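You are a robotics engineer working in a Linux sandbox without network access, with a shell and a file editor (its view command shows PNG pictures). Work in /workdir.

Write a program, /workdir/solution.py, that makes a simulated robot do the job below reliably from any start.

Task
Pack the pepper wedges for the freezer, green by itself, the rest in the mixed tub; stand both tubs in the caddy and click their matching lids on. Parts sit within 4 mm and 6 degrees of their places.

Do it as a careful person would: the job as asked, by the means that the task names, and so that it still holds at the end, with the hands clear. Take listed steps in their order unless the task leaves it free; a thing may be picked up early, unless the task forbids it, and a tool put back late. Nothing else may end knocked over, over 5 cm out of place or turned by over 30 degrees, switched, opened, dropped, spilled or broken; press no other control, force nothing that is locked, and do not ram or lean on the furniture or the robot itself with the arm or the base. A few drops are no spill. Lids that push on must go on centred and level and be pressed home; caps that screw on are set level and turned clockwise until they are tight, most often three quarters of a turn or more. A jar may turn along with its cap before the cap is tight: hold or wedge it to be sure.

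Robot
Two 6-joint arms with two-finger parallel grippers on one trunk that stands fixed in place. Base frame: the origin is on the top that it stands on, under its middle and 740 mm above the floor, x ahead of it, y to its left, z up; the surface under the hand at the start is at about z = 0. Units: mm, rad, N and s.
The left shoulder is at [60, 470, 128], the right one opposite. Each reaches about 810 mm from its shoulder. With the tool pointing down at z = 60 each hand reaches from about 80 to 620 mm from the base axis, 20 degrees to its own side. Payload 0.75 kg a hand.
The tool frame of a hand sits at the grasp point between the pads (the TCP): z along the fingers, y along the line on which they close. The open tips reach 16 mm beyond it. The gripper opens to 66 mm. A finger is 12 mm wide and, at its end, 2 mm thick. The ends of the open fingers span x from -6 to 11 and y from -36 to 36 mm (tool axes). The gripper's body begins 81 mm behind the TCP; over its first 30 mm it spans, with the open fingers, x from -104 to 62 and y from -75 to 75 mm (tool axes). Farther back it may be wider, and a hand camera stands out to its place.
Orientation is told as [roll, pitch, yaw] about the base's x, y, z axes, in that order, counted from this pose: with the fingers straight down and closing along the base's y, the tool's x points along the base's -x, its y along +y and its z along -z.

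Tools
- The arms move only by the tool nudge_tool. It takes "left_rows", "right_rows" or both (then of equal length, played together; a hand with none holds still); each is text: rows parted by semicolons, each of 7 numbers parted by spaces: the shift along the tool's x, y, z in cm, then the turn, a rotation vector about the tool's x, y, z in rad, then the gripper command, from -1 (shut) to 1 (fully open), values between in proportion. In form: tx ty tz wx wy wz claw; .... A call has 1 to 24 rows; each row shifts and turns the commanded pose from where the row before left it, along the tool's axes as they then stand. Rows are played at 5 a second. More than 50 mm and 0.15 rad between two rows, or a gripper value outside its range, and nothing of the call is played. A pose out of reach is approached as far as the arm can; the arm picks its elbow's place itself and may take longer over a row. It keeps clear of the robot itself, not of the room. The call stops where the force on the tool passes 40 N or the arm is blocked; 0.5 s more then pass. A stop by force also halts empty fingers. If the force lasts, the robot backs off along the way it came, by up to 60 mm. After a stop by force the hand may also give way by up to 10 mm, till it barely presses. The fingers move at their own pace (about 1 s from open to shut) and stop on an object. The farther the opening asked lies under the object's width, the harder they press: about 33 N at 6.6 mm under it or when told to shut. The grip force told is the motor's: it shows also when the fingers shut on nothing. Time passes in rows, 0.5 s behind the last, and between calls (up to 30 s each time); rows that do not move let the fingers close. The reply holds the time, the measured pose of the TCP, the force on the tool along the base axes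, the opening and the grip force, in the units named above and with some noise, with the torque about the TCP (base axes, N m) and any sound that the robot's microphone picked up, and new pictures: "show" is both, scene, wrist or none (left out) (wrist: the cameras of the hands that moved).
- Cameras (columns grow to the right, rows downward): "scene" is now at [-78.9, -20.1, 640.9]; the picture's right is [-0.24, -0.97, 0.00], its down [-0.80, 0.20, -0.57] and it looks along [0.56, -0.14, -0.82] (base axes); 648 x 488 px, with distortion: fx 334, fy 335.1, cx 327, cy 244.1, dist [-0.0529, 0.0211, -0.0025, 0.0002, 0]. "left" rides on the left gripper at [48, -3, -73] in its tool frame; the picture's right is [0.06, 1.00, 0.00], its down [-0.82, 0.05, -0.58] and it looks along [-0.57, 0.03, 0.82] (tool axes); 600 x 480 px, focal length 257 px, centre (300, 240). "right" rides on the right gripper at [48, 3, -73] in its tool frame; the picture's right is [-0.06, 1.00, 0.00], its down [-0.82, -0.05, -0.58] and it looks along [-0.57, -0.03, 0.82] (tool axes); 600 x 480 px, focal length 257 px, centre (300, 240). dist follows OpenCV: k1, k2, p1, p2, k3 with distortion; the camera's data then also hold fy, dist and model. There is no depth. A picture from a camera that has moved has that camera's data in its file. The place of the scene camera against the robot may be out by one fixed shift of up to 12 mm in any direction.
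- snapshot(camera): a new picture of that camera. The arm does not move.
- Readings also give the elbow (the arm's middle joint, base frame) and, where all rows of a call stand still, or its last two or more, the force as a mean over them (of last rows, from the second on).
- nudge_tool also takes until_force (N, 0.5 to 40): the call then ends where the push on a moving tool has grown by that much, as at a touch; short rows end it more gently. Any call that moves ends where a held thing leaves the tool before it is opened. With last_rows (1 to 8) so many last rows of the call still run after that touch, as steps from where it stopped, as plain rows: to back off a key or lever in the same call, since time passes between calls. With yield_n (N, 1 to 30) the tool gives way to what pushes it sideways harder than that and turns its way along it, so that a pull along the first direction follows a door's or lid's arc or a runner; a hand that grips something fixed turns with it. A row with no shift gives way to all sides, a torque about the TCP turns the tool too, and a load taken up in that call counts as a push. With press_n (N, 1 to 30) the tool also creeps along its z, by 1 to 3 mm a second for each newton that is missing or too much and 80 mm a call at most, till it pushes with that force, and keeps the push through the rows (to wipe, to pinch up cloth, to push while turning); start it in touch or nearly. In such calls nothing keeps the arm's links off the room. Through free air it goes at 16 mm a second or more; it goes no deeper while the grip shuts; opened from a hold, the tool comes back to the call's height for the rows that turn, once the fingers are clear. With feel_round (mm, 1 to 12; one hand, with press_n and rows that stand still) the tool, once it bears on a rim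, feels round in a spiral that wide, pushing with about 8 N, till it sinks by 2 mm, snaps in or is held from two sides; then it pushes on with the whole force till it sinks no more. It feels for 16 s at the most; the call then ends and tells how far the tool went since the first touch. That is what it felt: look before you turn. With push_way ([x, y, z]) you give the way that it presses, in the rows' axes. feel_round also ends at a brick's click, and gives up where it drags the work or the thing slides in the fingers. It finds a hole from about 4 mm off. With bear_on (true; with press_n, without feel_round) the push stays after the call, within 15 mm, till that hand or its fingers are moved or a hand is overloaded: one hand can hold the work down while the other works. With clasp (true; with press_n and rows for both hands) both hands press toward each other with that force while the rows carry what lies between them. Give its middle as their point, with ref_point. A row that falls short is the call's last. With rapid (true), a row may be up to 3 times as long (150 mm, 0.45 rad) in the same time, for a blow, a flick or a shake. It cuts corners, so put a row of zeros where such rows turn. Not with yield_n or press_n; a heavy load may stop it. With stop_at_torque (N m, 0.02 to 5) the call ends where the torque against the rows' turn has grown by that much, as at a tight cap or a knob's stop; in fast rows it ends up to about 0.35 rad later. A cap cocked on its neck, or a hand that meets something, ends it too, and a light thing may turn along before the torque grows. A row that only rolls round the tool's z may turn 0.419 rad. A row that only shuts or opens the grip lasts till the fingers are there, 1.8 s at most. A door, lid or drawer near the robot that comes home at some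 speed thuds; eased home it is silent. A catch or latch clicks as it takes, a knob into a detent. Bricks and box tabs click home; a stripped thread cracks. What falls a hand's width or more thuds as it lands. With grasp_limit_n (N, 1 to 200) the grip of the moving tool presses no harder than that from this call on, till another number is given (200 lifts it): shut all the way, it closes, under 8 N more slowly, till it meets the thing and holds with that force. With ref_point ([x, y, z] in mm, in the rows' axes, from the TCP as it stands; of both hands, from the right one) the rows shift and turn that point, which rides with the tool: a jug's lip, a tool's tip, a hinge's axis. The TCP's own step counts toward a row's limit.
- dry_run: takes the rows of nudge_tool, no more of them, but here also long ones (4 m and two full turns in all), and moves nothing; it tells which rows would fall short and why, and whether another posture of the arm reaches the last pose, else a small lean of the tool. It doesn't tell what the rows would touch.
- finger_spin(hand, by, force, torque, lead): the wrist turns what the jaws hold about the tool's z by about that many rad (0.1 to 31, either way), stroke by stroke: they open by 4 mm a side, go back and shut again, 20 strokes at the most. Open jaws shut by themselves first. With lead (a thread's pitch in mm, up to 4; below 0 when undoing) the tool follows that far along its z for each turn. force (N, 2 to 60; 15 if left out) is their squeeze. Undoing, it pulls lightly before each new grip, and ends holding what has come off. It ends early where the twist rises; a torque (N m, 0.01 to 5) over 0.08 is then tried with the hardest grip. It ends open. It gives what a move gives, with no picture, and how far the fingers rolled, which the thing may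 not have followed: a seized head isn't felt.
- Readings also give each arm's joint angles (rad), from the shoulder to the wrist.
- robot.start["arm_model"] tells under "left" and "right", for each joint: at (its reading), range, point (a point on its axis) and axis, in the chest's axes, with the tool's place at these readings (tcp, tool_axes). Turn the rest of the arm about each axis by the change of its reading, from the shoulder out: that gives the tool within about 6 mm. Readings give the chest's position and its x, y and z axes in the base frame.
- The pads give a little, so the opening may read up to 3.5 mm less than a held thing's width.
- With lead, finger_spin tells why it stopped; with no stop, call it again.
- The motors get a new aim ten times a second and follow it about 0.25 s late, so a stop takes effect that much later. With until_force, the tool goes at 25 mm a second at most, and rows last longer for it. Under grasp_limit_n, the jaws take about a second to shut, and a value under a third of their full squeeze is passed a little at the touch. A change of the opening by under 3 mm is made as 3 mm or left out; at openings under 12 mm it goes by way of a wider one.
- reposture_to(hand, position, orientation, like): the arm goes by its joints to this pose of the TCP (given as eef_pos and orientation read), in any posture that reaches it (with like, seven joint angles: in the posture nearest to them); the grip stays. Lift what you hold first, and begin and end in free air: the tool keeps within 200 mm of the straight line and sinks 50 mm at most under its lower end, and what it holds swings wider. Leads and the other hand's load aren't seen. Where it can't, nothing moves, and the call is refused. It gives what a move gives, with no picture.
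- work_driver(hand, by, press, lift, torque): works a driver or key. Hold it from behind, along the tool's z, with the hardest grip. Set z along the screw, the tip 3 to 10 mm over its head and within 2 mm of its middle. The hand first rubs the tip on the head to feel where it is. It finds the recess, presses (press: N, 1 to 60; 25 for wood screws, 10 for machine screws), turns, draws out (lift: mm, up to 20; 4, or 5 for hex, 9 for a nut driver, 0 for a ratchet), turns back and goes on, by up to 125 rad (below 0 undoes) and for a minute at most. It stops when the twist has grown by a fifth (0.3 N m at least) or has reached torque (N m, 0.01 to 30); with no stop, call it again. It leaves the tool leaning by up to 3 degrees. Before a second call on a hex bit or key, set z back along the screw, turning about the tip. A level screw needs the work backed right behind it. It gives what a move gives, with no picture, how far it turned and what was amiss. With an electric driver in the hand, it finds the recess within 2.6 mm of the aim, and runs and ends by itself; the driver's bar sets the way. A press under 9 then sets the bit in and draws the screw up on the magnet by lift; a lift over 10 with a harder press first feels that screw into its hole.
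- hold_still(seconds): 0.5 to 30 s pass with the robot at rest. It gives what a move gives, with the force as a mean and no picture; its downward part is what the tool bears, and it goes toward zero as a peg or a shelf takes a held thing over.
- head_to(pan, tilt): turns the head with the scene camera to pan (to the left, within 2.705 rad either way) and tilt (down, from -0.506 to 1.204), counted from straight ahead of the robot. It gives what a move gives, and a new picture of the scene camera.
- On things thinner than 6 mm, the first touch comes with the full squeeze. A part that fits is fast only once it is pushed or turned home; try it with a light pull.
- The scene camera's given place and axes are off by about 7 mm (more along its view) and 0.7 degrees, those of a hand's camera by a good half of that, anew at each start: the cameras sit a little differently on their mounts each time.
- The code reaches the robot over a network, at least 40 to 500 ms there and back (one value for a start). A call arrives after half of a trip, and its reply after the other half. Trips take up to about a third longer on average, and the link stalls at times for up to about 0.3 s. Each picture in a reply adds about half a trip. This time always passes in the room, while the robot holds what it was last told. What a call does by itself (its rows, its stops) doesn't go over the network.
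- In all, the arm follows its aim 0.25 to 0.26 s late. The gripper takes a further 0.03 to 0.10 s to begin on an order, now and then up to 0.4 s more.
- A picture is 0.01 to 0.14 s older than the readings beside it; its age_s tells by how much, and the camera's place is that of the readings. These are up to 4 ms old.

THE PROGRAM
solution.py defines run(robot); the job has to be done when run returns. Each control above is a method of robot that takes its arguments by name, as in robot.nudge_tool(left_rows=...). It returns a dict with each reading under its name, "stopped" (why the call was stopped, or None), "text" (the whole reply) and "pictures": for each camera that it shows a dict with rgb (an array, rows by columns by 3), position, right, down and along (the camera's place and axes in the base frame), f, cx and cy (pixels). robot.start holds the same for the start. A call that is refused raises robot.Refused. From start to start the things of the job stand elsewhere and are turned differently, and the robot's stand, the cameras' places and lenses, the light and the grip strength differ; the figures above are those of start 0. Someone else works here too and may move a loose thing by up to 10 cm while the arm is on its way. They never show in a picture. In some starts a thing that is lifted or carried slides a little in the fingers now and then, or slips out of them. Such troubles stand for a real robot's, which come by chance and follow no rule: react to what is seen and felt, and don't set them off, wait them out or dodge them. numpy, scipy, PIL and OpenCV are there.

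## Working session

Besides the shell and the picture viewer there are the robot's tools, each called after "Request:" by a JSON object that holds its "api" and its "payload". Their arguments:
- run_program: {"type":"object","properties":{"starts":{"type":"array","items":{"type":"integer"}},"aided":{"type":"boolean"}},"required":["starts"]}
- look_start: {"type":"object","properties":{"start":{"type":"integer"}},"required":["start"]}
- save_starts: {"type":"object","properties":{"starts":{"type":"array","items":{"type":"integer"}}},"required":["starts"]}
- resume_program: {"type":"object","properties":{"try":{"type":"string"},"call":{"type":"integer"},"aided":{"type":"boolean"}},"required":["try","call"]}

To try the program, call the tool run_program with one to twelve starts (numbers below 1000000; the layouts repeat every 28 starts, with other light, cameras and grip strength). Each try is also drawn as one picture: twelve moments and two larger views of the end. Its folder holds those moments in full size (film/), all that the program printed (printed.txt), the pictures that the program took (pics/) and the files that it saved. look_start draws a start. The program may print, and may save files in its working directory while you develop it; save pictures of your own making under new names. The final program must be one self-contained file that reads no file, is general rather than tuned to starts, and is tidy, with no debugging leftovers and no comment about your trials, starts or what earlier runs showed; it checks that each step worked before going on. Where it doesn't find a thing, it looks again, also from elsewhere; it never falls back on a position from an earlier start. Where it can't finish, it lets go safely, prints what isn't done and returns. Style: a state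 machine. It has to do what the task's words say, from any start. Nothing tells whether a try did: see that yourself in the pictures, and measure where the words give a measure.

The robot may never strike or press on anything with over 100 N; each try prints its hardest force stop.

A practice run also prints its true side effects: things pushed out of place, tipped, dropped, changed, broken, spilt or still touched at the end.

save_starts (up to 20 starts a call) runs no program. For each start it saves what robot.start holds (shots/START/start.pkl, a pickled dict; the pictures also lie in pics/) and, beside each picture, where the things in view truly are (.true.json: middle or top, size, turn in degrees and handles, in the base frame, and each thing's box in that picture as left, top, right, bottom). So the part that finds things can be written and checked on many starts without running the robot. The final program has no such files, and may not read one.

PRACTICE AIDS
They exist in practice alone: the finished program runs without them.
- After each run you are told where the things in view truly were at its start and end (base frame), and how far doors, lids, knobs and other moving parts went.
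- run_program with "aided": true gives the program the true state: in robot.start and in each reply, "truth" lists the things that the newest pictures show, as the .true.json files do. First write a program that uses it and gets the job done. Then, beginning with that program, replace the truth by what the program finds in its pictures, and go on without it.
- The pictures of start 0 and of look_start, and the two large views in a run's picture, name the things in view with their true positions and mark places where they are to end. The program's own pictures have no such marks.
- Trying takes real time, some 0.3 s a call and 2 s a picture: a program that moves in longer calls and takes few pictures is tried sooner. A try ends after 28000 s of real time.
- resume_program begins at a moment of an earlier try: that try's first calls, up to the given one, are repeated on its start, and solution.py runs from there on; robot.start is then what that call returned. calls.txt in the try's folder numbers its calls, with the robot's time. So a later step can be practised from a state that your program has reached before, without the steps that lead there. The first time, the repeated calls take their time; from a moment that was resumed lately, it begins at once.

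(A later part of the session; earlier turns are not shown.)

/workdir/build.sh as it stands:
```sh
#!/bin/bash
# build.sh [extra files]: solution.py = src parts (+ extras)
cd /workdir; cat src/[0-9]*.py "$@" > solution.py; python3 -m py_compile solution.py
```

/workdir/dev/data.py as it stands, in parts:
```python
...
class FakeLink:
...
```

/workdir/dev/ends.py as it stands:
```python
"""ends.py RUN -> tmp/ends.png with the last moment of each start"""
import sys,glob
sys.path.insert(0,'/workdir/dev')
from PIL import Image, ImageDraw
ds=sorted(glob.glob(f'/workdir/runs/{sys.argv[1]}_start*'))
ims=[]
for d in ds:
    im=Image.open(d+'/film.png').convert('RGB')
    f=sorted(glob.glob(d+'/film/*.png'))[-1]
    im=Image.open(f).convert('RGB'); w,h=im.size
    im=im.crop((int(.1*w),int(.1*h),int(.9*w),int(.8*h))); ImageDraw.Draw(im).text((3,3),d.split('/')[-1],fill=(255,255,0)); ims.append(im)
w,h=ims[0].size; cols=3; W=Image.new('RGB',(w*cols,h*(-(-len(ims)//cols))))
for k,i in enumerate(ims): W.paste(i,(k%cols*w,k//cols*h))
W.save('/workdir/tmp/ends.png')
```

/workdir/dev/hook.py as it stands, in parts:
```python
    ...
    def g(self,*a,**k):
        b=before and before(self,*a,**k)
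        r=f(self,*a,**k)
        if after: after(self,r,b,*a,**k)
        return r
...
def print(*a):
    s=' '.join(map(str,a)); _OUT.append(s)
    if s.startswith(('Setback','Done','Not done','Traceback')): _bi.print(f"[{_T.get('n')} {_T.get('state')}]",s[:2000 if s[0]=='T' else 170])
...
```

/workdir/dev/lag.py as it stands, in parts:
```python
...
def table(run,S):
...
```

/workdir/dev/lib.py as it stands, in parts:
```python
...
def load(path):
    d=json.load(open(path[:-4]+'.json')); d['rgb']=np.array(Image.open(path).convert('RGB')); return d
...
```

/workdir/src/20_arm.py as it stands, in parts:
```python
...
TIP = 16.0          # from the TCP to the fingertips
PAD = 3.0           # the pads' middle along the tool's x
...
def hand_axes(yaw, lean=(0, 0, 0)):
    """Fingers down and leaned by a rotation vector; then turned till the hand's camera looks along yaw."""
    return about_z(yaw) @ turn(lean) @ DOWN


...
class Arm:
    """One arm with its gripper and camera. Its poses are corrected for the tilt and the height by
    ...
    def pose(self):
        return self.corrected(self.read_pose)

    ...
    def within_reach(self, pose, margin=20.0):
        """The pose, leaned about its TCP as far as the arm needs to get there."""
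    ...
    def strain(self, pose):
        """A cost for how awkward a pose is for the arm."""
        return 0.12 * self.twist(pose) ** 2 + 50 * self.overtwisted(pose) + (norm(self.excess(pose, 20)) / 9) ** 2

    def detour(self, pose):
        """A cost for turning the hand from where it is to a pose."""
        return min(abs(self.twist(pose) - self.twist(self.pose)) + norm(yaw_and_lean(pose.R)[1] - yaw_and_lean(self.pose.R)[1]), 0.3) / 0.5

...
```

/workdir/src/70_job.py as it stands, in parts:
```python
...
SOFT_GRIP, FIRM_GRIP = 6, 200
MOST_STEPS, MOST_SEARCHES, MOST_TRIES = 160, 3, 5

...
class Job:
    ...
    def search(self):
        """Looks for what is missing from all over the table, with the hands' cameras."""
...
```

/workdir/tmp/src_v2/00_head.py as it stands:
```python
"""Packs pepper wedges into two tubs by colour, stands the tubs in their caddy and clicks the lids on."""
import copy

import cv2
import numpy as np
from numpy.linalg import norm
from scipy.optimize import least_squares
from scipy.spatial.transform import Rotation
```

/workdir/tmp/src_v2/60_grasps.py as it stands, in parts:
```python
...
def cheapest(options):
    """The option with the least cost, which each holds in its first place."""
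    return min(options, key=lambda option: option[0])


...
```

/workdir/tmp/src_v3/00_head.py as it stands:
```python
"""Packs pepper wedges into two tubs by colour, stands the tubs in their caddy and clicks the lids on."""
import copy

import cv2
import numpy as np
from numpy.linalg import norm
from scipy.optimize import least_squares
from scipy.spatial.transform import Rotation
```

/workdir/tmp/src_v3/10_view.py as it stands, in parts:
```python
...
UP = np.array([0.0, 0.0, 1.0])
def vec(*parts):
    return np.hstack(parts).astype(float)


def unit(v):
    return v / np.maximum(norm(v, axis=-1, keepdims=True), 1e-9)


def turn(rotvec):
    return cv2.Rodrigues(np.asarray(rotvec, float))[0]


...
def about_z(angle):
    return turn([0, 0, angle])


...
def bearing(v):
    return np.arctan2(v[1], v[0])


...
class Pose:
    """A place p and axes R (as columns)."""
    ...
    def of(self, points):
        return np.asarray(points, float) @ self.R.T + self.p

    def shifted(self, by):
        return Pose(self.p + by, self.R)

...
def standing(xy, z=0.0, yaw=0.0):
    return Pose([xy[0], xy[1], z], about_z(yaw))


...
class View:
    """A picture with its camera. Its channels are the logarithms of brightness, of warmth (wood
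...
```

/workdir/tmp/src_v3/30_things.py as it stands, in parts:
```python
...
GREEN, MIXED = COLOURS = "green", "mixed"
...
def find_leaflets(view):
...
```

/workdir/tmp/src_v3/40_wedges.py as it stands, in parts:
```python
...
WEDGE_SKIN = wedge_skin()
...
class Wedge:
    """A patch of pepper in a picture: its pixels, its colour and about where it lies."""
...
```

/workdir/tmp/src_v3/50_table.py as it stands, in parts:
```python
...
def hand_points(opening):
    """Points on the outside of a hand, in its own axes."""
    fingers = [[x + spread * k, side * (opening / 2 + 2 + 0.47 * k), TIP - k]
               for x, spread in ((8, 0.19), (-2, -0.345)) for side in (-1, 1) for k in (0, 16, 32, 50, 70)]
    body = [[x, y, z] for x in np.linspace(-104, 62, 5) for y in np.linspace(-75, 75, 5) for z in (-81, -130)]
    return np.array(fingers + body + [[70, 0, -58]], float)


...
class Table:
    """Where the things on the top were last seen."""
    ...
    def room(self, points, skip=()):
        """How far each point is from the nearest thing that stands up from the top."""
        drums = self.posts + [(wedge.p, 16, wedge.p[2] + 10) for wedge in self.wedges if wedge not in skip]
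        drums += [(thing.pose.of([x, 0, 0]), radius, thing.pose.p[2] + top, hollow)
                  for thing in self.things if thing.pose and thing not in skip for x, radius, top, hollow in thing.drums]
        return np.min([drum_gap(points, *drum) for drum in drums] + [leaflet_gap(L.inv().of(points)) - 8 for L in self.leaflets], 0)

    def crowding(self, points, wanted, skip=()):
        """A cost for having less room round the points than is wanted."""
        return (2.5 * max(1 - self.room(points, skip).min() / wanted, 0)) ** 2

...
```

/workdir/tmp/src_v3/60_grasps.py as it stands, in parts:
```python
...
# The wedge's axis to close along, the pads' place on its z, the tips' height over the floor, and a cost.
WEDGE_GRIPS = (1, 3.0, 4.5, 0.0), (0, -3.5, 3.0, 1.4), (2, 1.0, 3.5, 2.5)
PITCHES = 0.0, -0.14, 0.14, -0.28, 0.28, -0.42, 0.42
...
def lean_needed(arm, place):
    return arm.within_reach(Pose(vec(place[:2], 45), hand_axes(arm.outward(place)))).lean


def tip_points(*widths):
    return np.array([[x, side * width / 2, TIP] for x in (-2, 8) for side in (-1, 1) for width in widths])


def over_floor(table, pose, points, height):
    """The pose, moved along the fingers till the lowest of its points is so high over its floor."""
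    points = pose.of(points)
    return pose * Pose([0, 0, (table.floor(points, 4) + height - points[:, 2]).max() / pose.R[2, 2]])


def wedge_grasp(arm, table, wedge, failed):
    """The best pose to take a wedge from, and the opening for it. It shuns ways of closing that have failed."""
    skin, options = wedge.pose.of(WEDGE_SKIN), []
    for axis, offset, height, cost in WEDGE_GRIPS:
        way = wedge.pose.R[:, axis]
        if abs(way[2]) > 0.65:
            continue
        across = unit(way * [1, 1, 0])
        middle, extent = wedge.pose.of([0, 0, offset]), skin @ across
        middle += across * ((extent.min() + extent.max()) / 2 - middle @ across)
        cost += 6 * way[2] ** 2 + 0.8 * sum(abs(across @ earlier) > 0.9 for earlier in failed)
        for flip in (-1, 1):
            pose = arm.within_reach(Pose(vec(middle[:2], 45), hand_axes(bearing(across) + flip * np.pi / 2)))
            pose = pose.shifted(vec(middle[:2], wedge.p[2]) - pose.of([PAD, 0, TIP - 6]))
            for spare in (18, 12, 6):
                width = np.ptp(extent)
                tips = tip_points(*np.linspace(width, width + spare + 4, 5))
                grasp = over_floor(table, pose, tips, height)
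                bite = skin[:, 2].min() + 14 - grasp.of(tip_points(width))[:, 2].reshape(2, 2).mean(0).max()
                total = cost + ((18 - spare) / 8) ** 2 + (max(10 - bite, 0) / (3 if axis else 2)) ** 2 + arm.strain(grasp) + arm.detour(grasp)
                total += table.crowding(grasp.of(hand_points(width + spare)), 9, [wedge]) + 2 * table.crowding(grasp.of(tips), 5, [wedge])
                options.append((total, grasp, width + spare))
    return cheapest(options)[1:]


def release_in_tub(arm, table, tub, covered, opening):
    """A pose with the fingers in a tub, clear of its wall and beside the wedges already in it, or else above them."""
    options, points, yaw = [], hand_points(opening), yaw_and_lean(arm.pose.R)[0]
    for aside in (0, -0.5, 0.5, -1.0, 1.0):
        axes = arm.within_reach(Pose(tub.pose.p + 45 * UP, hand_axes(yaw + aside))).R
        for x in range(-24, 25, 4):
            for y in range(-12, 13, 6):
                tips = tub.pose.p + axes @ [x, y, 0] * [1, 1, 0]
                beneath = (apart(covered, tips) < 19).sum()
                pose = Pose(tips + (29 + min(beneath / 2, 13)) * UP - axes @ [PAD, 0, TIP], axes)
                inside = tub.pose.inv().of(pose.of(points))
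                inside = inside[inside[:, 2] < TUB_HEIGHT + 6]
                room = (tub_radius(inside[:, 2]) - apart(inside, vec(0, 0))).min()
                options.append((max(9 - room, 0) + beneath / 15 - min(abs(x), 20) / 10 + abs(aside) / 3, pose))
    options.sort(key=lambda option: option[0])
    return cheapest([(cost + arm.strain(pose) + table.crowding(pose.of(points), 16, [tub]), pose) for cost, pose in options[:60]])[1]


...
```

```bash
cd /workdir; awk '/^\[14[0-9]\]/{p=1} p{print} /^\[24[0-9]\]/{exit}' runs/020_start11/trace.txt | cut -c1-165 | head -130
```

```text
[144] t=272 relay_wedge left 
     145 to [280.  -10.   50.9] 3 miss [-2.2 -1.2  1. ] 0.5 lean 0 tw -0.9 F [2.2, -2.8, 5.7]
     146 to [280.  -10.   29.9] 1 miss [-0.1 -0.4  0.6] 0.3 lean 0 tw -0.9 F [0.6, -4.0, 4.5]
     147 to [280.  -10.   25.9] 1 miss [-0.3 -1.1  3.4] 0.6 lean 0 tw -0.9 F [0.8, -4.2, 7.8]
     grip (33.6,) 33.6
     149 to [279.9 -10.2  60.5] 1 miss [ 1.2 -1.   4.7] 0.2 lean 0 tw -0.9 F [-0.7, 1.0, -7.1]
[149] t=282 pick_wedge left ('green', array([454.1,  65.3,  16.9]))
     150 to [454.1  65.3 105. ] 2 miss [-0.2  0.3  2.7] 0.3 lean 7 tw -0.6 F [-16.2, 16.9, -4.0]
     wedge [450.3  55.3  16.9] axis z 0.0 crown z 1.0 misfit 0.7 (array([-0.7, -6.7, -1.1]), [10.0, 25.0])
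     152 to [445.2  56.5  72.6] 3 miss [-1.4 -0.6  0.9] 0.2 lean 4 tw -1.7 F [3.1, -2.9, 5.7]
     wedge [448.6  56.6  16.9] axis z 0.0 crown z 1.0 misfit 0.4 (array([-2.4, -5.4, -1.1]), [10.0, 25.0])
     154 to [444.7  56.5  51.6] 1 miss [-0.5 -1.1  1.1] 0.4 lean 3 tw -1.7 F [2.0, -3.7, 5.4]
     155 to [445.4  55.7  34.6] 1 miss [-0.6 -0.7  0.6] 0.4 lean 3 tw -1.7 F [2.4, -4.1, 4.6]
     156 to [445.6  55.5  30.6] 1 miss [ 1.9 -0.2  1.1] 0.2 lean 3 tw -1.7 F [-16.3, 18.0, -1.4]
     grip (0, 6) 30.4
   ! 158 nudge_tool stopped in row 4 (left hand): the held thing left the tool; the commanded pose is now the measured one None
Setback: the left hand stopped in row 4 (left hand): the held thing left the tool; the commanded pose is now the measured one
[158] t=298 recover left 
     grip (0,) 0.0
     grip (8.0,) 8.0
     161 to [447.   56.2  94.8] 1 miss [ 0.2  0.7 -5.6] 0.6 lean 4 tw -1.7 F [-0.5, 0.2, -8.3]
[161] t=302 survey left 
     163 to [280. 490. 260.] 2 miss [-1.9 -1.2 -1.1] 0.4 lean 0 tw -0.1 F [3.0, -1.2, -6.5]
     wedges [('g', 455, 63, 4), ('g', 277, -2, 4)] leaflets [array([ 476.8, -104.5]), array([481., 530.])]
[164] t=310 pick_wedge right ('green', array([276.9,  -1.8,  12. ]))
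     165 to [276.9  -1.8 105. ] 2 miss [-2.7  1.2 -0.9] 0.7 lean 0 tw -0.0 F [-7.3, -17.2, -4.2]
     level tilt [1.2 1.1 0. ] rise -1.1 trust 7 merit 0.70
     wedge [274.1   6.5   6.9] axis z 0.0 crown z 1.0 misfit 0.5 (array([-6.9,  9.5, -1.1]), [0.0, 15.0])
     167 to [275.8   9.   62.5] 2 miss [-1.7 -0.1 -2.8] 0.4 lean 0 tw -0.2 F [0.3, -0.7, 5.4]
     level tilt [1.2 1.3 0. ] rise -0.8 trust 12 merit 0.67
     wedge [274.    6.3   6.9] axis z 0.0 crown z 1.0 misfit 0.4 (array([-7. ,  9.3, -1.1]), [0.0, 15.0])
     169 to [275.8   8.8  41.5] 1 miss [-1.3  0.6 -0.8] 0.3 lean 0 tw -0.2 F [-0.2, 2.4, 4.4]
     170 to [275.8   8.8  24.5] 1 miss [-0.7 -0.1 -1.2] 0.2 lean 0 tw -0.2 F [0.2, 0.7, 4.7]
     171 to [275.8   8.8  20.5] 1 miss [-0.5 -0.2 -0.6] 0.2 lean 0 tw -0.2 F [-1.5, -1.3, 4.5]
     grip (0, 6) 25.8
     173 to [275.8   8.2  49.4] 1 miss [0.9 1.1 3.1] 0.3 lean 0 tw -0.2 F [-0.7, 0.3, -7.3]
[173] t=326 drop_wedge right 
     174 to [ 231.9 -305.4  125. ] 2 miss [ 0.3 -0.7 -0.7] 0.4 lean 0 tw -0.0 F [7.1, 8.0, 0.4]
     level tilt [-1.2  2.4  0. ] rise -1.4 trust 7 merit 0.50
     sight green tub True [ 233.  -305.8    0. ] [0.  3.2] merit 0.50 
     176 to [ 246.7 -292.6   83. ] 1 miss [ 0.3  0.1 -0.7] 0.3 lean 0 tw 0.0 F [0.2, -0.7, 6.4]
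     177 to [ 246.7 -292.6   45. ] 1 miss [-0.4 -0.1 -0.6] 0.3 lean 0 tw 0.0 F [1.2, -0.9, 6.5]
     grip (33.8,) 33.8
     179 to [ 246.3 -292.6  124.3] 1 miss [0.9 1.4 1.3] 0.5 lean 0 tw -0.0 F [0.8, 1.6, -8.6]
     level tilt [-1.5  1.3  0. ] rise -1.1 trust 8 merit 0.52
     sight green tub True [ 232.6 -305.6   -0.1] [-0.4  3.4] merit 0.52 
     181 to [ 280. -490.  260.] 2 miss [ 0.6 -0.3 -0.7] 0.3 lean 0 tw 0.1 F [-7.3, 2.6, -7.7]
[181] t=341 pick_wedge left ('green', array([455.4,  63.5,  12. ]))
     182 to [455.4  63.5 105. ] 2 miss [ -3.4  -0.1 -10. ] 1.1 lean 8 tw -0.9 F [-15.5, 18.0, -4.2]
     wedge [451.2  54.2  16.9] axis z 0.0 crown z 1.0 misfit 0.5 (array([-0.8, -5.8, -1.1]), [10.0, 25.0])
     184 to [445.8  55.7  72.7] 3 miss [-1.6 -1.2 -4.7] 0.4 lean 4 tw -1.7 F [3.1, -3.3, 4.6]
     wedge [449.8  55.3  16.9] axis z 0.0 crown z 1.0 misfit 0.4 (array([-2.2, -4.7, -1.1]), [10.0, 25.0])
     186 to [445.9  55.1  51.4] 1 miss [-0.3  0.6 -3.8] 0.4 lean 4 tw -1.6 F [1.7, -3.8, 5.0]
     187 to [446.7  54.2  34.4] 1 miss [-0.5  1.  -2.8] 0.5 lean 4 tw -1.6 F [0.3, -1.9, 4.3]
     grip (0, 6) 31.5
   ! 189 nudge_tool stopped in row 5 (left hand): the held thing left the tool; the commanded pose is now the measured one None
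Setback: the left hand stopped in row 5 (left hand): the held thing left the tool; the commanded pose is now the measured one
[189] t=358 recover left 
     grip (0,) 0.0
     grip (8.0,) 8.0
     192 to [446.3  56.5  95. ] 1 miss [-0.1  0.5 -2.8] 0.4 lean 4 tw -1.6 F [-0.5, -0.4, -7.9]
[192] t=362 survey left 
     194 to [280. 490. 260.] 2 miss [-1.  -1.1 -2. ] 0.5 lean 0 tw -0.1 F [3.4, -1.3, -7.7]
     wedges [('g', 456, 64, 4)] leaflets [array([ 477.1, -115.1]), array([481., 530.])]
[195] t=370 pick_wedge left ('green', array([456.3,  63.9,  12. ]))
     197 to [456.3  63.9 105. ] 2 miss [-1.4  0.3 -3.5] 0.6 lean 8 tw -2.1 F [-16.8, 17.3, -4.6]
     level tilt [-2.4  0.6  0. ] rise -0.1 trust 7 merit 0.76
     wedge [452.2  55.   16.9] axis z 0.0 crown z 1.0 misfit 0.3 (array([-1.8, -5. , -1.1]), [10.0, 25.0])
     199 to [446.9  56.4  72.5] 3 miss [-1.6 -0.  -3.8] 0.4 lean 5 tw -1.6 F [3.8, -4.5, 5.8]
     wedge [452.   55.6  16.9] axis z 0.0 crown z 1.0 misfit 0.3 (array([-2. , -4.4, -1.1]), [10.0, 25.0])
     201 to [447.9  55.7  51.6] 1 miss [ 1.   1.1 -2.5] 0.1 lean 4 tw -1.6 F [2.5, -3.3, 4.8]
     202 to [448.7  54.7  34.6] 1 miss [ 0.2  1.2 -0.8] 0.1 lean 4 tw -1.6 F [3.8, -2.9, 5.1]
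     203 to [449.   54.5  30.6] 1 miss [ 1.3 -1.7  0. ] 0.2 lean 4 tw -1.6 F [-9.5, 10.8, 0.9]
     grip (0, 6) 30.9
   ! 205 nudge_tool stopped in row 4 (left hand): the held thing left the tool; the commanded pose is now the measured one None
Setback: the left hand stopped in row 4 (left hand): the held thing left the tool; the commanded pose is now the measured one
[205] t=389 recover left 
     grip (0,) 0.0
     grip (8.0,) 8.0
     208 to [447.3  55.   94.9] 1 miss [0.7 0.6 0.7] 0.3 lean 5 tw -1.6 F [-1.9, 1.6, -7.0]
[208] t=394 survey left 
     210 to [280. 490. 260.] 2 miss [-1.3 -1.5 -3.2] 0.6 lean 0 tw -0.1 F [2.1, -1.0, -7.1]
     wedges [('g', 458, 61, 4)] leaflets [array([ 477.1, -115.1]), array([481. , 529.9])]
[211] t=402 pick_wedge left ('green', array([458.4,  61.2,  12. ]))
     213 to [458.4  61.2 105. ] 2 miss [-1.1  0.3 -1.8] 0.4 lean 9 tw -2.4 F [-15.5, 15.4, -3.7]
     level tilt [-2.2  0.7  0. ] rise -0.4 trust 17 merit 0.75
     wedge [453.5  53.1  16.9] axis z 0.0 crown z 1.0 misfit 0.3 (array([-1.5, -4.9, -1.1]), [10.0, 25.0])
     215 to [447.7  55.   72.7] 3 miss [-1.   0.3 -2.5] 0.3 lean 5 tw -1.6 F [3.7, -2.0, 5.2]
     wedge [453.6  53.2  16.9] axis z 0.0 crown z 1.0 misfit 0.3 (array([-1.4, -4.8, -1.1]), [10.0, 25.0])
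     217 to [449.2  53.6  51.8] 1 miss [-0.5  0.1 -0.4] 0.4 lean 5 tw -1.6 F [3.0, -2.9, 5.4]
     218 to [450.2  52.5  34.9] 1 miss [ 0.8 -0.1 -0.6] 0.2 lean 5 tw -1.6 F [2.7, -3.4, 5.9]
     219 to [450.5  52.2  30.9] 1 miss [ 0.7 -0.1 -0.8] 0.1 lean 5 tw -1.6 F [-0.7, -0.8, 3.5]
     grip (0, 6) 30.0
   ! 221 nudge_tool stopped in row 4 (left hand): the held thing left the tool; the commanded pose is now the measured one None
Setback: the left hand stopped in row 4 (left hand): the held thing left the tool; the commanded pose is now the measured one
[221] t=423 recover left 
     grip (0,) 0.0
     grip (8.0,) 8.0
     224 to [449.4  54.4  94.8] 1 miss [ 0.7  0.3 -1.5] 0.5 lean 6 tw -1.6 F [8.5, -9.3, -3.7]
[224] t=427 survey left 
     226 to [280. 490. 260.] 2 miss [-1.4 -0.7 -0.9] 0.3 lean 0 tw -0.1 F [3.4, -1.7, -3.5]
     wedges [('g', 459, 60, 4)] leaflets [array([ 476.7, -104.5]), array([481., 530.])]
[227] t=435 pick_wedge left ('green', array([458.8,  60.4,  12. ]))
     229 to [458.8  60.4 105. ] 2 miss [-1.7 -0.3 -4.1] 0.7 lean 9 tw -2.4 F [-16.3, 17.2, -4.4]
     level tilt [-2.3  0.7  0. ] rise -0.2 trust 17 merit 0.75
     wedge [454.9  52.2  16.9] axis z 0.0 crown z 1.0 misfit 0.3 (array([-1.1, -4.8, -1.1]), [10.0, 25.0])
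     231 to [448.8  54.3  72.8] 3 miss [-1.8 -0.6 -3.4] 0.2 lean 6 tw -1.6 F [2.5, -1.9, 4.6]
     wedge [454.6  52.1  16.9] axis z 0.0 crown z 1.0 misfit 0.5 (array([-1.4, -4.9, -1.1]), [10.0, 25.0])
     233 to [450.   52.7  51.9] 1 miss [-0.9  0.9 -4. ] 0.2 lean 6 tw -1.6 F [3.5, -5.0, 4.9]
     234 to [451.1  51.5  35. ] 1 miss [ 0.1  0.8 -0.1] 0.1 lean 6 tw -1.6 F [1.4, -3.0, 5.6]
     235 to [451.4  51.2  31. ] 1 miss [ 0.   0.8 -1.4] 0.1 lean 6 tw -1.6 F [0.5, -0.9, 4.7]
     grip (0, 6) 31.3
     237 to [451.7  52.5  58.5] 1 miss [-0.5 -0.2  1.8] 0.3 lean 5 tw -1.6 F [-0.6, -0.4, -8.1]
[237] t=456 relay_wedge left 
     238 to [260.   30.   55.6] 3 miss [-1.5 -0.1  0.1] 0.3 lean 0 tw -0.8 F [1.6, -2.9, 5.3]
     239 to [260.   30.   34.6] 1 miss [-0.3 -0.2 -0.2] 0.3 lean 0 tw -0.8 F [1.0, -3.2, 6.1]
     240 to [260.   30.   30.6] 1 miss [ 0.3 -0.1  0.8] 0.2 lean 0 tw -0.8 F [1.9, -5.4, 8.1]
     grip (38.7,) 38.6
     242 to [260.5  30.3  64.7] 1 miss [0.8 0.  2.9] 0.2 lean 0 tw -0.8 F [0.3, -0.4, -9.0]
     243 to [280. 490. 260.] 2 miss [ 0.1 -0.8 -0.6] 0.8 lean 0 tw -0.1 F [-7.9, -1.2, -8.7]
[243] t=471 pick_wedge right ('green', array([261.4,  32.7,  19. ]))
```

View /workdir/tmp/ends.png

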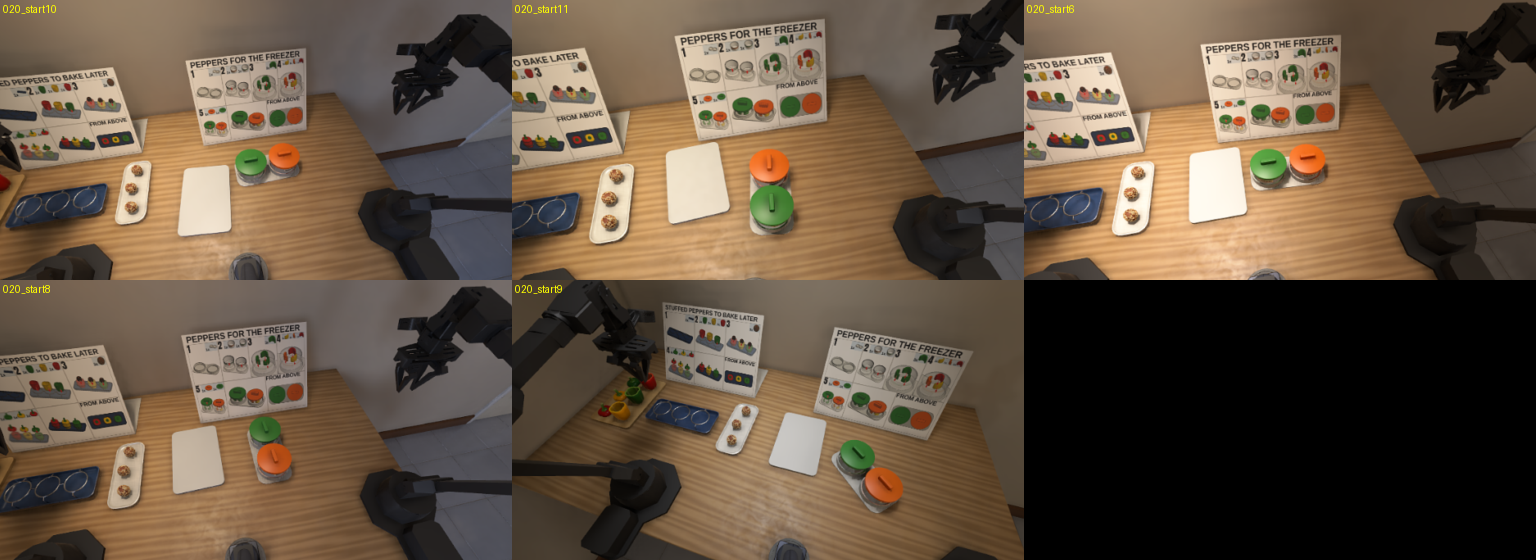

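```bash
cd /workdir; cat > dev/grips.py <<'E'
import glob,re,sys,collections
rows=[]
for f in sorted(glob.glob('/workdir/runs/0*_start*/trace.txt')):
    if int(f.split('/')[-2][:3])<int(sys.argv[1]): continue
    L=open(f).read().split('\n')
    for i,l in enumerate(L):
        m=re.match(r'\s+grip \(0, 6\) ([\d.]+)',l)
        if not m: continue
        w=[x for x in L[max(i-12,0):i] if 'wedge [' in x]
        side=[x for x in L[:i] if 'pick_wedge' in x][-1].split()[3]
        post=re.search(r'axis z (\S+) crown z (\S+)',w[-1]).groups() if w else None
        res='ok'
        for x in L[i+1:]:
            if re.match(r'\s+grip \(0, 6\)',x): res='again'; break
            if x.startswith('Setback'): res=x[:70]; break
            if re.match(r'\s+grip \(',x): break
        lean=re.findall(r'lean (\d+)',' '.join(L[i-3:i]))
        rows.append((float(m.group(1)),f.split('/')[-2],side,post,lean[-1:] ,res))
rows.sort()
print(len(rows),'grips; 24..28.5 mm:',collections.Counter(r[-1] for r in rows if 24<r[0]<28.5))
for r in rows:
    if not 24<r[0]<28.5 or r[-1]!='ok': print(*r)
E
python3 dev/grips.py 16
```

```text
208 grips; 24..28.5 mm: Counter({'ok': 174, 'Setback: the right hand stopped in row 4 (right hand): the held thing ': 1})
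7.9 020_start6 left ('1.0', '0.0') ['0'] ok
27.3 016_start13 right ('0.3', '1.0') ['9'] Setback: the right hand stopped in row 4 (right hand): the held thing 
30.0 020_start11 left ('0.0', '1.0') ['5'] Setback: the left hand stopped in row 4 (left hand): the held thing le
30.0 020_start8 right ('0.0', '1.0') ['0'] ok
30.4 016_start13 right ('0.0', '1.0') ['10'] ok
30.4 020_start11 left ('0.0', '1.0') ['3'] Setback: the left hand stopped in row 4 (left hand): the held thing le
30.9 020_start11 left ('0.0', '1.0') ['4'] Setback: the left hand stopped in row 4 (left hand): the held thing le
31.1 016_start2 right ('0.0', '1.0') ['6'] ok
31.3 020_start11 left ('0.0', '1.0') ['6'] ok
31.4 019_start2 right ('0.3', '1.0') ['5'] ok
31.5 020_start11 left ('0.0', '1.0') ['4'] Setback: the left hand stopped in row 5 (left hand): the held thing le
31.8 019_start1 left ('0.0', '1.0') ['0'] ok
31.9 020_start8 right ('0.0', '1.0') ['2'] Setback: the right hand stopped in row 5 (right hand): the held thing 
32.2 018_start26 right ('1.0', '0.0') ['0'] ok
32.2 019_start3 left ('1.0', '0.0') ['0'] ok
32.2 019_start3 right ('1.0', '0.0') ['0'] ok
32.2 020_start6 right ('1.0', '0.0') ['0'] ok
32.2 020_start6 right ('1.0', '0.0') ['0'] ok
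32.2 020_start9 left ('0.0', '1.0') ['6'] Setback: the left hand stopped in row 5 (left hand): the held thing le
32.3 020_start8 left ('1.0', '0.0') ['0'] ok
32.3 020_start8 right ('1.0', '0.0') ['0'] ok
32.5 016_start4 right ('1.0', '0.0') ['1'] ok
32.5 018_start4 right ('1.0', '0.0') ['0'] ok
32.6 016_start2 right ('0.0', '1.0') ['6'] Setback: the right hand stopped in row 12 (right hand): the held thing
32.6 016_start4 left ('1.0', '0.0') ['0'] ok
32.6 018_start4 left ('1.0', '0.0') ['0'] ok
32.6 019_start5 right ('0.0', '1.0') ['0'] ok
32.8 020_start11 right ('0.0', '1.0') ['0'] ok
32.8 020_start6 left ('1.0', '0.0') ['0'] ok
32.9 016_start0 left ('0.0', '1.0') ['0'] ok
32.9 018_start26 left ('-1.0', '0.0') ['0'] ok
33.1 016_start0 right ('0.0', '1.0') ['0'] ok
33.1 018_start26 right ('-0.7', '0.7') ['6'] ok
33.2 016_start20 left ('0.0', '1.0') ['0'] ok
```

```bash
cd /workdir; cat dev/data.py; cat dev/t_survey.py | head -50; python3 - <<'E'
import json
for t in json.load(open('/workdir/shots/11/pics/000_scene.true.json')):
    print(t)
E
```

```text
"""looks(run) -> list of dicts for each picture the program took: file, side, call number, truth, opening, calibrated View."""
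exec(open('/workdir/dev/lib.py').read())
class FakeLink:
    def __init__(s,start): s.now=start
def start_of(run):
    n=int(run.rstrip('/').split('start')[-1])
    st=pickle.load(open(f'/workdir/shots/{n%28}/start.pkl','rb')); return st
def looks(run,which=None):
    log=pickle.load(open(run+'/log.pkl','rb'))
    files=sorted(f for f in glob.glob(run+'/pics/*.png') if not os.path.basename(f).startswith('000'))
    ents=[e for e in log if e['name'] in('snapshot','head_to')]
    files=files[len(files)-len(ents):]
    out=[]; now=None; k=0
    for e in log:
        if 'left_eef_pos' in e['reply']: now=e['reply']
        if e['name'] in('snapshot','head_to'):
            f=files[k]; k+=1
            out.append(dict(file=f,no=int(os.path.basename(f).split('_')[0]),side=f.split('_')[-1][:-4],n=e['n'],truth=e['reply'].get('truth'),now=now,look=e.get('look'),state=e.get('state')))
    return out
_M={}
def view_of(L,run):
    pic=load(L['file']); v=View(pic); side=L['side']
    if side=='scene':
        if L['look']: v.camera=Pose(*L['look']['camera'])
        return v
    w=L['now'][side+'_gripper_width']
    if L['look']:
        v.tool=Pose(*L['look']['tool']); v.camera=Pose(*L['look']['camera'])
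    else:
        read=Pose(L['now'][side+'_eef_pos'],Rotation.from_euler('xyz',L['now'][side+'_orientation']).as_matrix()@DOWN)
        given=read.inv()*v.camera
        if (run,side) not in _M:
            p0=load(run+f'/pics/000_{side}.png'); v0=View(p0,given); rows=finger_marks(66)
            f=max((fit_outline(v0,lambda e:rows,Pose([x,y,0]),[4,4,4,.005,.005,.005],(12,8,5,3,2)) for x,y in((0,0),(-5,-4),(-5,4),(5,-4),(5,4))),key=lambda f:f.merit)
            _M[run,side]=f.pose.inv()*given
        v.tool=read; v.camera=read*_M[run,side]
    for s in (-1,1):
        a,b,o,i=finger_edges(w,s); v.hide(v.tool.of([a,b,a+60*o,b+60*i,b+90*i,a+60*o+[-80,0,0]]),4)
    return v
def true_pose(L,name,near=None):
    c=[t for t in (L['truth'] or []) if name in t['name']]
    if near is not None: c.sort(key=lambda t:apart(t['centre'],near))
    return c and c[0]
# offline: the survey's perception on the 28 start pictures (arms not parked there)
from lib import *
import time
for s in range(28):
    T=json.load(open(f'shots/{s}/pics/000_scene.true.json'))['things']; v=View(load(f'shots/{s}/pics/000_scene.png')); t0=time.time()
    tb=Table([vec(60,470,128),vec(60,-470,128)]); L=find_leaflets(v); tb.leaflets=L; tb.hide_leaflets(v); out=[]
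    for th,nm in zip(tb.things,('board','caddy','green pepper tub','mixed pepper tub','tub lid','tub lid')):
        f=th.find(v)
        if f:
            th.note(v,f); out.append('%.2f/%.0f'%(f.merit,min([apart(t['centre'],th.pose.p) for t in T if nm in t['name']]+[999])))
        else: out.append('----')
    W=tb.loose_wedges(v); W2=[w for w in W if tb.lies_on_top(v,w)]; TW=[t for t in T if 'wedge' in t['name']]
    d=[(min(TW,key=lambda t:apart(t['centre'],w.p)),w) for w in W2]
    print(s,len(L),*out,len(TW),len(W2),*['%.0f%s'%(apart(t['centre'],w.p),'' if ('green' in t['name'])==(w.colour==GREEN) else 'X') for t,w in d],'%.1fs'%(time.time()-t0))
time_s
things
```

```bash
cd /workdir; python3 - <<'E'
import json
for t in json.load(open('/workdir/shots/11/pics/000_scene.true.json'))['things']:
    print(t)
E
cat > dev/t_grasp.py <<'E'
"""offline: which wedge grips the planner picks on the 28 layouts (table built from the truth)"""
exec(open('/workdir/dev/data.py').read())
import time,collections
def table_of(s):
    st=pickle.load(open(f'/workdir/shots/{s}/start.pkl','rb')); link=FakeLink(st)
    arms=Arm(link,'left'),Arm(link,'right'); tb=Table([a.shoulder for a in arms])
    T=json.load(open(f'/workdir/shots/{s}/pics/000_scene.true.json'))['things']
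    def yaw(t): return np.radians(t['turn_deg'] if 'turn_deg' in t else t['turn'])
    lids=[t for t in T if 'tub lid' in t['name']]
    for th,nm in zip(tb.things,('small white','caddy','green pepper tub','mixed pepper tub')):
        t=[t for t in T if nm in t['name']]
        if t: th.pose=standing(t[0]['centre'],0,yaw(t[0]))
    for th,t in zip(tb.lids.values(),lids): th.pose=standing(t['centre'],0,yaw(t))
    v=View(load(f'/workdir/shots/{s}/pics/000_scene.png')); tb.leaflets=find_leaflets(v) 
    if not any(L.p[1]<100 for L in tb.leaflets): tb.leaflets.append(standing([525,-175]))
    for t in T:
        if 'wedge' in t['name']:
            w=Wedge.__new__(Wedge); w.p=vec(t['centre'])-UP; w.colour=GREEN if 'green' in t['name'] else MIXED
            h=t['foot_top_z'][1]-t['foot_top_z'][0]
            w.pose=Pose(w.p,about_z(yaw(t))@(turn([np.pi/2,0,0]) if h>22 else np.eye(3))); w.lying=h<=22; tb.wedges.append(w)
    return arms,tb
if __name__=='__main__':
  n=collections.Counter()
  for s in range(28):
    (left,right),tb=table_of(s); out=[]
    for w in tb.wedges:
        arm=left if lean_needed(right,w.p)>max(.07,lean_needed(left,w.p)+.03) else right
        arm.detour=lambda pose:0.6
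        t0=time.process_time(); g,op=wedge_grasp(arm,tb,w,[]); dt=time.process_time()-t0
        ax='xyz'[np.argmax(np.abs(w.pose.R.T@g.R[:,1]))]; room=tb.room(g.of(hand_points(op)),[w]).min()
        n[(w.lying,ax)]+=1
        if (w.lying and ax!='y') or g.lean>.2 or room<5: out.append(f'{arm.side[0]}{w.p[:2]} {"lying" if w.lying else "on end"} {ax} lean {np.degrees(g.lean):.0f} roll {np.degrees(abs(g.R[2,1])):.0f} op {op:.0f} room {room:.0f} strain {arm.strain(g):.1f}')
    if out: print(s,*out,sep=' | ')
  print(n,'%.2fs'%dt)
E
```

```text
{'name': 'freezer caddy', 'centre': [259.0, -90.0, 11.0], 'size': [226.0, 112.0, 22.0], 'yaw': 170.0, 'tilt': 0, 'foot_top_z': [0.0, 22.0], 'box': [297, 224, 351, 317]}
{'name': 'green pepper tub', 'centre': [233.0, -309.0, 27.0], 'size': [98.0, 98.0, 54.0], 'yaw': 77.0, 'tilt': 0, 'foot_top_z': [0.0, 54.0], 'box': [399, 226, 447, 274]}
{'name': 'mixed pepper tub', 'centre': [381.0, -278.0, 27.0], 'size': [98.0, 98.0, 54.0], 'yaw': -102.0, 'tilt': 0, 'foot_top_z': [0.0, 54.0], 'box': [367, 181, 408, 224]}
{'name': 'green pepper wedge', 'centre': [166.0, 89.0, 8.0], 'size': [34.0, 15.0, 26.0], 'yaw': 115.0, 'tilt': 90, 'foot_top_z': [0.0, 15.0], 'box': [237, 317, 258, 336]}
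{'name': 'green pepper wedge', 'centre': [309.0, 193.0, 12.0], 'size': [34.0, 15.0, 26.0], 'yaw': 123.0, 'tilt': 90, 'foot_top_z': [-1.0, 26.0], 'box': [185, 266, 202, 283]}
{'name': 'green pepper wedge', 'centre': [447.0, 61.0, 18.0], 'size': [34.0, 15.0, 26.0], 'yaw': -58.0, 'tilt': 90, 'foot_top_z': [10.0, 25.0], 'box': [237, 206, 252, 220]}
{'name': 'red pepper wedge', 'centre': [253.0, 188.0, 13.0], 'size': [34.0, 15.0, 26.0], 'yaw': -116.0, 'tilt': 91, 'foot_top_z': [-2.0, 27.0], 'box': [188, 289, 204, 302]}
{'name': 'orange pepper wedge', 'centre': [340.0, 96.0, 18.0], 'size': [34.0, 15.0, 27.0], 'yaw': 166.0, 'tilt': 90, 'foot_top_z': [10.0, 25.0], 'box': [227, 246, 241, 259]}
{'name': 'yellow pepper wedge', 'centre': [354.0, 207.0, 12.0], 'size': [34.0, 15.0, 26.0], 'yaw': -117.0, 'tilt': 105, 'foot_top_z': [-3.0, 27.0], 'box': [180, 251, 195, 263]}
{'name': 'tub lid', 'centre': [487.0, -418.0, 13.0], 'size': [106.0, 106.0, 26.0], 'yaw': 71.0, 'tilt': 0, 'foot_top_z': [0.0, 26.0], 'handles': [[487.0, -418.0, 18.0]], 'box': [400, 156, 440, 186]}
{'name': 'tub lid', 'centre': [304.0, -449.0, 13.0], 'size': [106.0, 106.0, 26.0], 'yaw': -93.0, 'tilt': 0, 'foot_top_z': [0.0, 26.0], 'handles': [[304.0, -449.0, 18.0]], 'box': [439, 203, 483, 239]}
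{'name': 'small white chopping board', 'centre': [342.0, 111.0, 5.0], 'size': [160.0, 240.0, 10.0], 'yaw': -87.0, 'tilt': 0, 'foot_top_z': [0.0, 10.0], 'box': [191, 208, 272, 311]}
{'name': 'leaflet', 'centre': [582.0, -113.0, 133.0], 'size': [420.0, 193.0, 265.0], 'yaw': -90.0, 'tilt': 0, 'foot_top_z': [0.0, 265.0], 'box': [204, 54, 388, 207]}
{'name': 'rice ball', 'centre': [393.0, 329.0, 23.0], 'size': [34.0, 34.0, 36.0], 'yaw': 50.0, 'tilt': 0, 'foot_top_z': [5.0, 41.0], 'box': [121, 244, 139, 260]}
{'name': 'rice ball', 'centre': [323.0, 339.0, 23.0], 'size': [34.0, 34.0, 36.0], 'yaw': -20.0, 'tilt': 0, 'foot_top_z': [5.0, 41.0], 'box': [112, 271, 132, 288]}
{'name': 'rice ball', 'centre': [253.0, 329.0, 23.0], 'size': [34.0, 34.0, 36.0], 'yaw': -90.0, 'tilt': 0, 'foot_top_z': [5.0, 41.0], 'box': [113, 299, 134, 318]}
```

```bash
cd /workdir; sed -i "s/t\['turn_deg'\] if 'turn_deg' in t else t\['turn'\]/t['yaw']/" dev/t_grasp.py; python3 dev/t_grasp.py
```

```text
0 | l[401.  95.] lying x lean 0 roll 0 op 51 room 25 strain 0.1
1 | l[460. 144.] lying x lean 0 roll 0 op 51 room 0 strain 0.7
5 | r[479. -72.] lying x lean 7 roll 0 op 51 room 6 strain 0.0
7 | r[471. -20.] on end z lean 16 roll 1 op 31 room 27 strain 0.0
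10 | l[118. 119.] on end z lean 12 roll 1 op 31 room 15 strain 0.3
11 | l[447.  61.] lying x lean 3 roll 3 op 51 room 1 strain 0.4
12 | r[238.   8.] lying x lean 0 roll 0 op 51 room 30 strain 0.2 | l[495. 124.] lying y lean 1 roll 0 op 31 room -23 strain 0.8
16 | l[525. 174.] lying x lean 0 roll 0 op 51 room -2 strain 0.7
17 | r[500. -62.] lying y lean 13 roll 11 op 37 room 8 strain 0.6
18 | l[479.  45.] lying x lean 12 roll 8 op 51 room 19 strain 0.1
19 | l[488. 164.] lying x lean 0 roll 0 op 39 room -23 strain 0.4
20 | l[407. 106.] lying y lean 0 roll 0 op 43 room 5 strain 0.0
21 | l[486. 130.] lying x lean 0 roll 0 op 51 room 17 strain 0.1
22 | l[130.  72.] lying y lean 12 roll 10 op 37 room 21 strain 0.0 | l[ 96. 115.] on end z lean 18 roll 6 op 31 room 11 strain 0.4
24 | l[464. 123.] lying x lean 0 roll 0 op 51 room 4 strain 0.2
25 | r[485. -20.] lying x lean 19 roll 3 op 51 room 2 strain 0.0
26 | r[455.   0.] lying y lean 17 roll 12 op 37 room 29 strain 0.6 | l[491. 116.] lying y lean 1 roll 1 op 43 room -8 strain 0.7
Counter({(True, 'y'): 127, (False, 'z'): 20, (True, 'x'): 11, (False, 'x'): 10}) 0.02s
```

```bash
cd /workdir; python3 - <<'E'
s=open('src/60_grasps.py').read()
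a=s.index('def wedge_grasp('); b=s.index('def release_in_tub(')
s=s[:a]+'''def wedge_grasp(arm, table, wedge, failed):
    """The best pose to take a wedge from, and the opening for it. It shuns ways of closing that have
    failed, and closing across the arch of a wedge that lies on its feet, whose flanks slope."""
    skin, options = wedge.pose.of(WEDGE_SKIN), []
    for axis, offset, height, cost in WEDGE_GRIPS:
        way = wedge.pose.R[:, axis]
        if abs(way[2]) > 0.65:
            continue
        across, sloping = unit(way * [1, 1, 0]), (axis == 0) * max(wedge.pose.R[2, 2], 0) ** 2
        middle, extent = wedge.pose.of([0, 0, offset]), skin @ across
        middle += across * ((extent.min() + extent.max()) / 2 - middle @ across)
        width = np.ptp(extent)
        cost += 6 * way[2] ** 2 + 4 * sloping + 2 * sum(abs(across @ earlier) > 0.9 for earlier in failed)
        for flip, roll, pitch in itertools.product((-1, 1), ROLLS, PITCHES):
            pose = arm.within_reach(Pose(vec(middle[:2], 45), hand_axes(bearing(across) + flip * np.pi / 2, [roll, pitch, 0])))
            pose = pose.shifted(vec(middle[:2], wedge.p[2]) - pose.of([PAD, 0, TIP - 6]))
            posed = cost + 8 * pose.lean ** 2 + 12 * pose.R[2, 1] ** 2 + arm.strain(pose) + arm.detour(pose)
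            for spare in (18, 12, 6):
                tips = tip_points(*np.linspace(width, width + spare + 4, 5))
                grasp = over_floor(table, pose, tips, height)
                bite = skin[:, 2].min() + 14 - grasp.of(tip_points(width))[:, 2].reshape(2, 2).mean(0).max()
                total = posed + ((18 - spare) / 8) ** 2 + (max(10 + sloping - bite, 0) / (3 - 2 * sloping)) ** 2
                if not options or total < cheapest(options)[0]:
                    total += table.crowding(grasp.of(hand_points(width + spare)), 9, [wedge]) + 2 * table.crowding(grasp.of(tips), 5, [wedge])
                    options.append((total, grasp, width + spare))
    return cheapest(options)[1:]


'''+s[b:]
s=s.replace("(0, -3.5, 3.0, 1.4)","(0, -3.5, 2.5, 1.4)").replace("TURNS = ","ROLLS = 0.0, -0.12, 0.12, -0.24, 0.24\nTURNS = ",1)
open('src/60_grasps.py','w').write(s)
s=open('src/00_head.py').read().replace("import copy\n","import copy\nimport itertools\n"); open('src/00_head.py','w').write(s)
s=open('src/70_job.py').read().replace("160, 3, 5","160, 3, 7"); open('src/70_job.py','w').write(s)
E
python3 dev/t_grasp.py
```

```text
1 | l[460. 144.] lying y lean 16 roll 0 op 43 room 21 strain 0.6
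6 | l[401.  68.] on end x lean 16 roll 0 op 51 room 23 strain 0.0
7 | r[471. -20.] on end z lean 16 roll 0 op 31 room 30 strain 0.0
10 | l[118. 119.] on end z lean 12 roll 0 op 31 room 15 strain 0.3 | r[416.  -2.] lying y lean 12 roll 1 op 43 room 26 strain 0.0
11 | l[447.  61.] lying y lean 24 roll 0 op 43 room 13 strain 0.0
12 | r[238.   8.] lying y lean 14 roll 2 op 37 room 7 strain 0.2 | l[495. 124.] lying y lean 25 roll 7 op 31 room 1 strain 0.8
13 | l[318. 238.] lying y lean 16 roll 0 op 43 room 34 strain 0.0 | l[235. 239.] lying y lean 16 roll 0 op 37 room 43 strain 0.0
16 | l[525. 174.] lying y lean 24 roll 0 op 43 room 3 strain 0.6
17 | r[500. -62.] lying y lean 23 roll 0 op 43 room 9 strain 0.1
18 | l[479.  45.] lying y lean 18 roll 1 op 43 room 18 strain 0.1
19 | l[344. 226.] lying y lean 24 roll 0 op 31 room 25 strain 0.2 | l[488. 164.] lying y lean 28 roll 13 op 37 room 7 strain 0.9
20 | l[273. 229.] lying x lean 16 roll 0 op 51 room 8 strain 0.9
21 | l[486. 130.] lying x lean 0 roll 0 op 51 room 17 strain 0.1
22 | l[130.  72.] lying y lean 19 roll 2 op 43 room 8 strain 0.0 | l[ 96. 115.] on end z lean 20 roll 0 op 31 room 8 strain 0.2
24 | l[464. 123.] lying y lean 16 roll 0 op 43 room 10 strain 0.0
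25 | r[485. -20.] lying x lean 19 roll 0 op 51 room 8 strain 0.0
26 | r[455.   0.] lying y lean 25 roll 1 op 43 room 31 strain 0.1 | l[491. 116.] lying y lean 16 roll 0 op 43 room 6 strain 0.6
Counter({(True, 'y'): 135, (False, 'x'): 24, (False, 'z'): 6, (True, 'x'): 3}) 0.09s
```

```bash
cd /workdir; ./build.sh dev/hook.py
```

```text
(no output)
```

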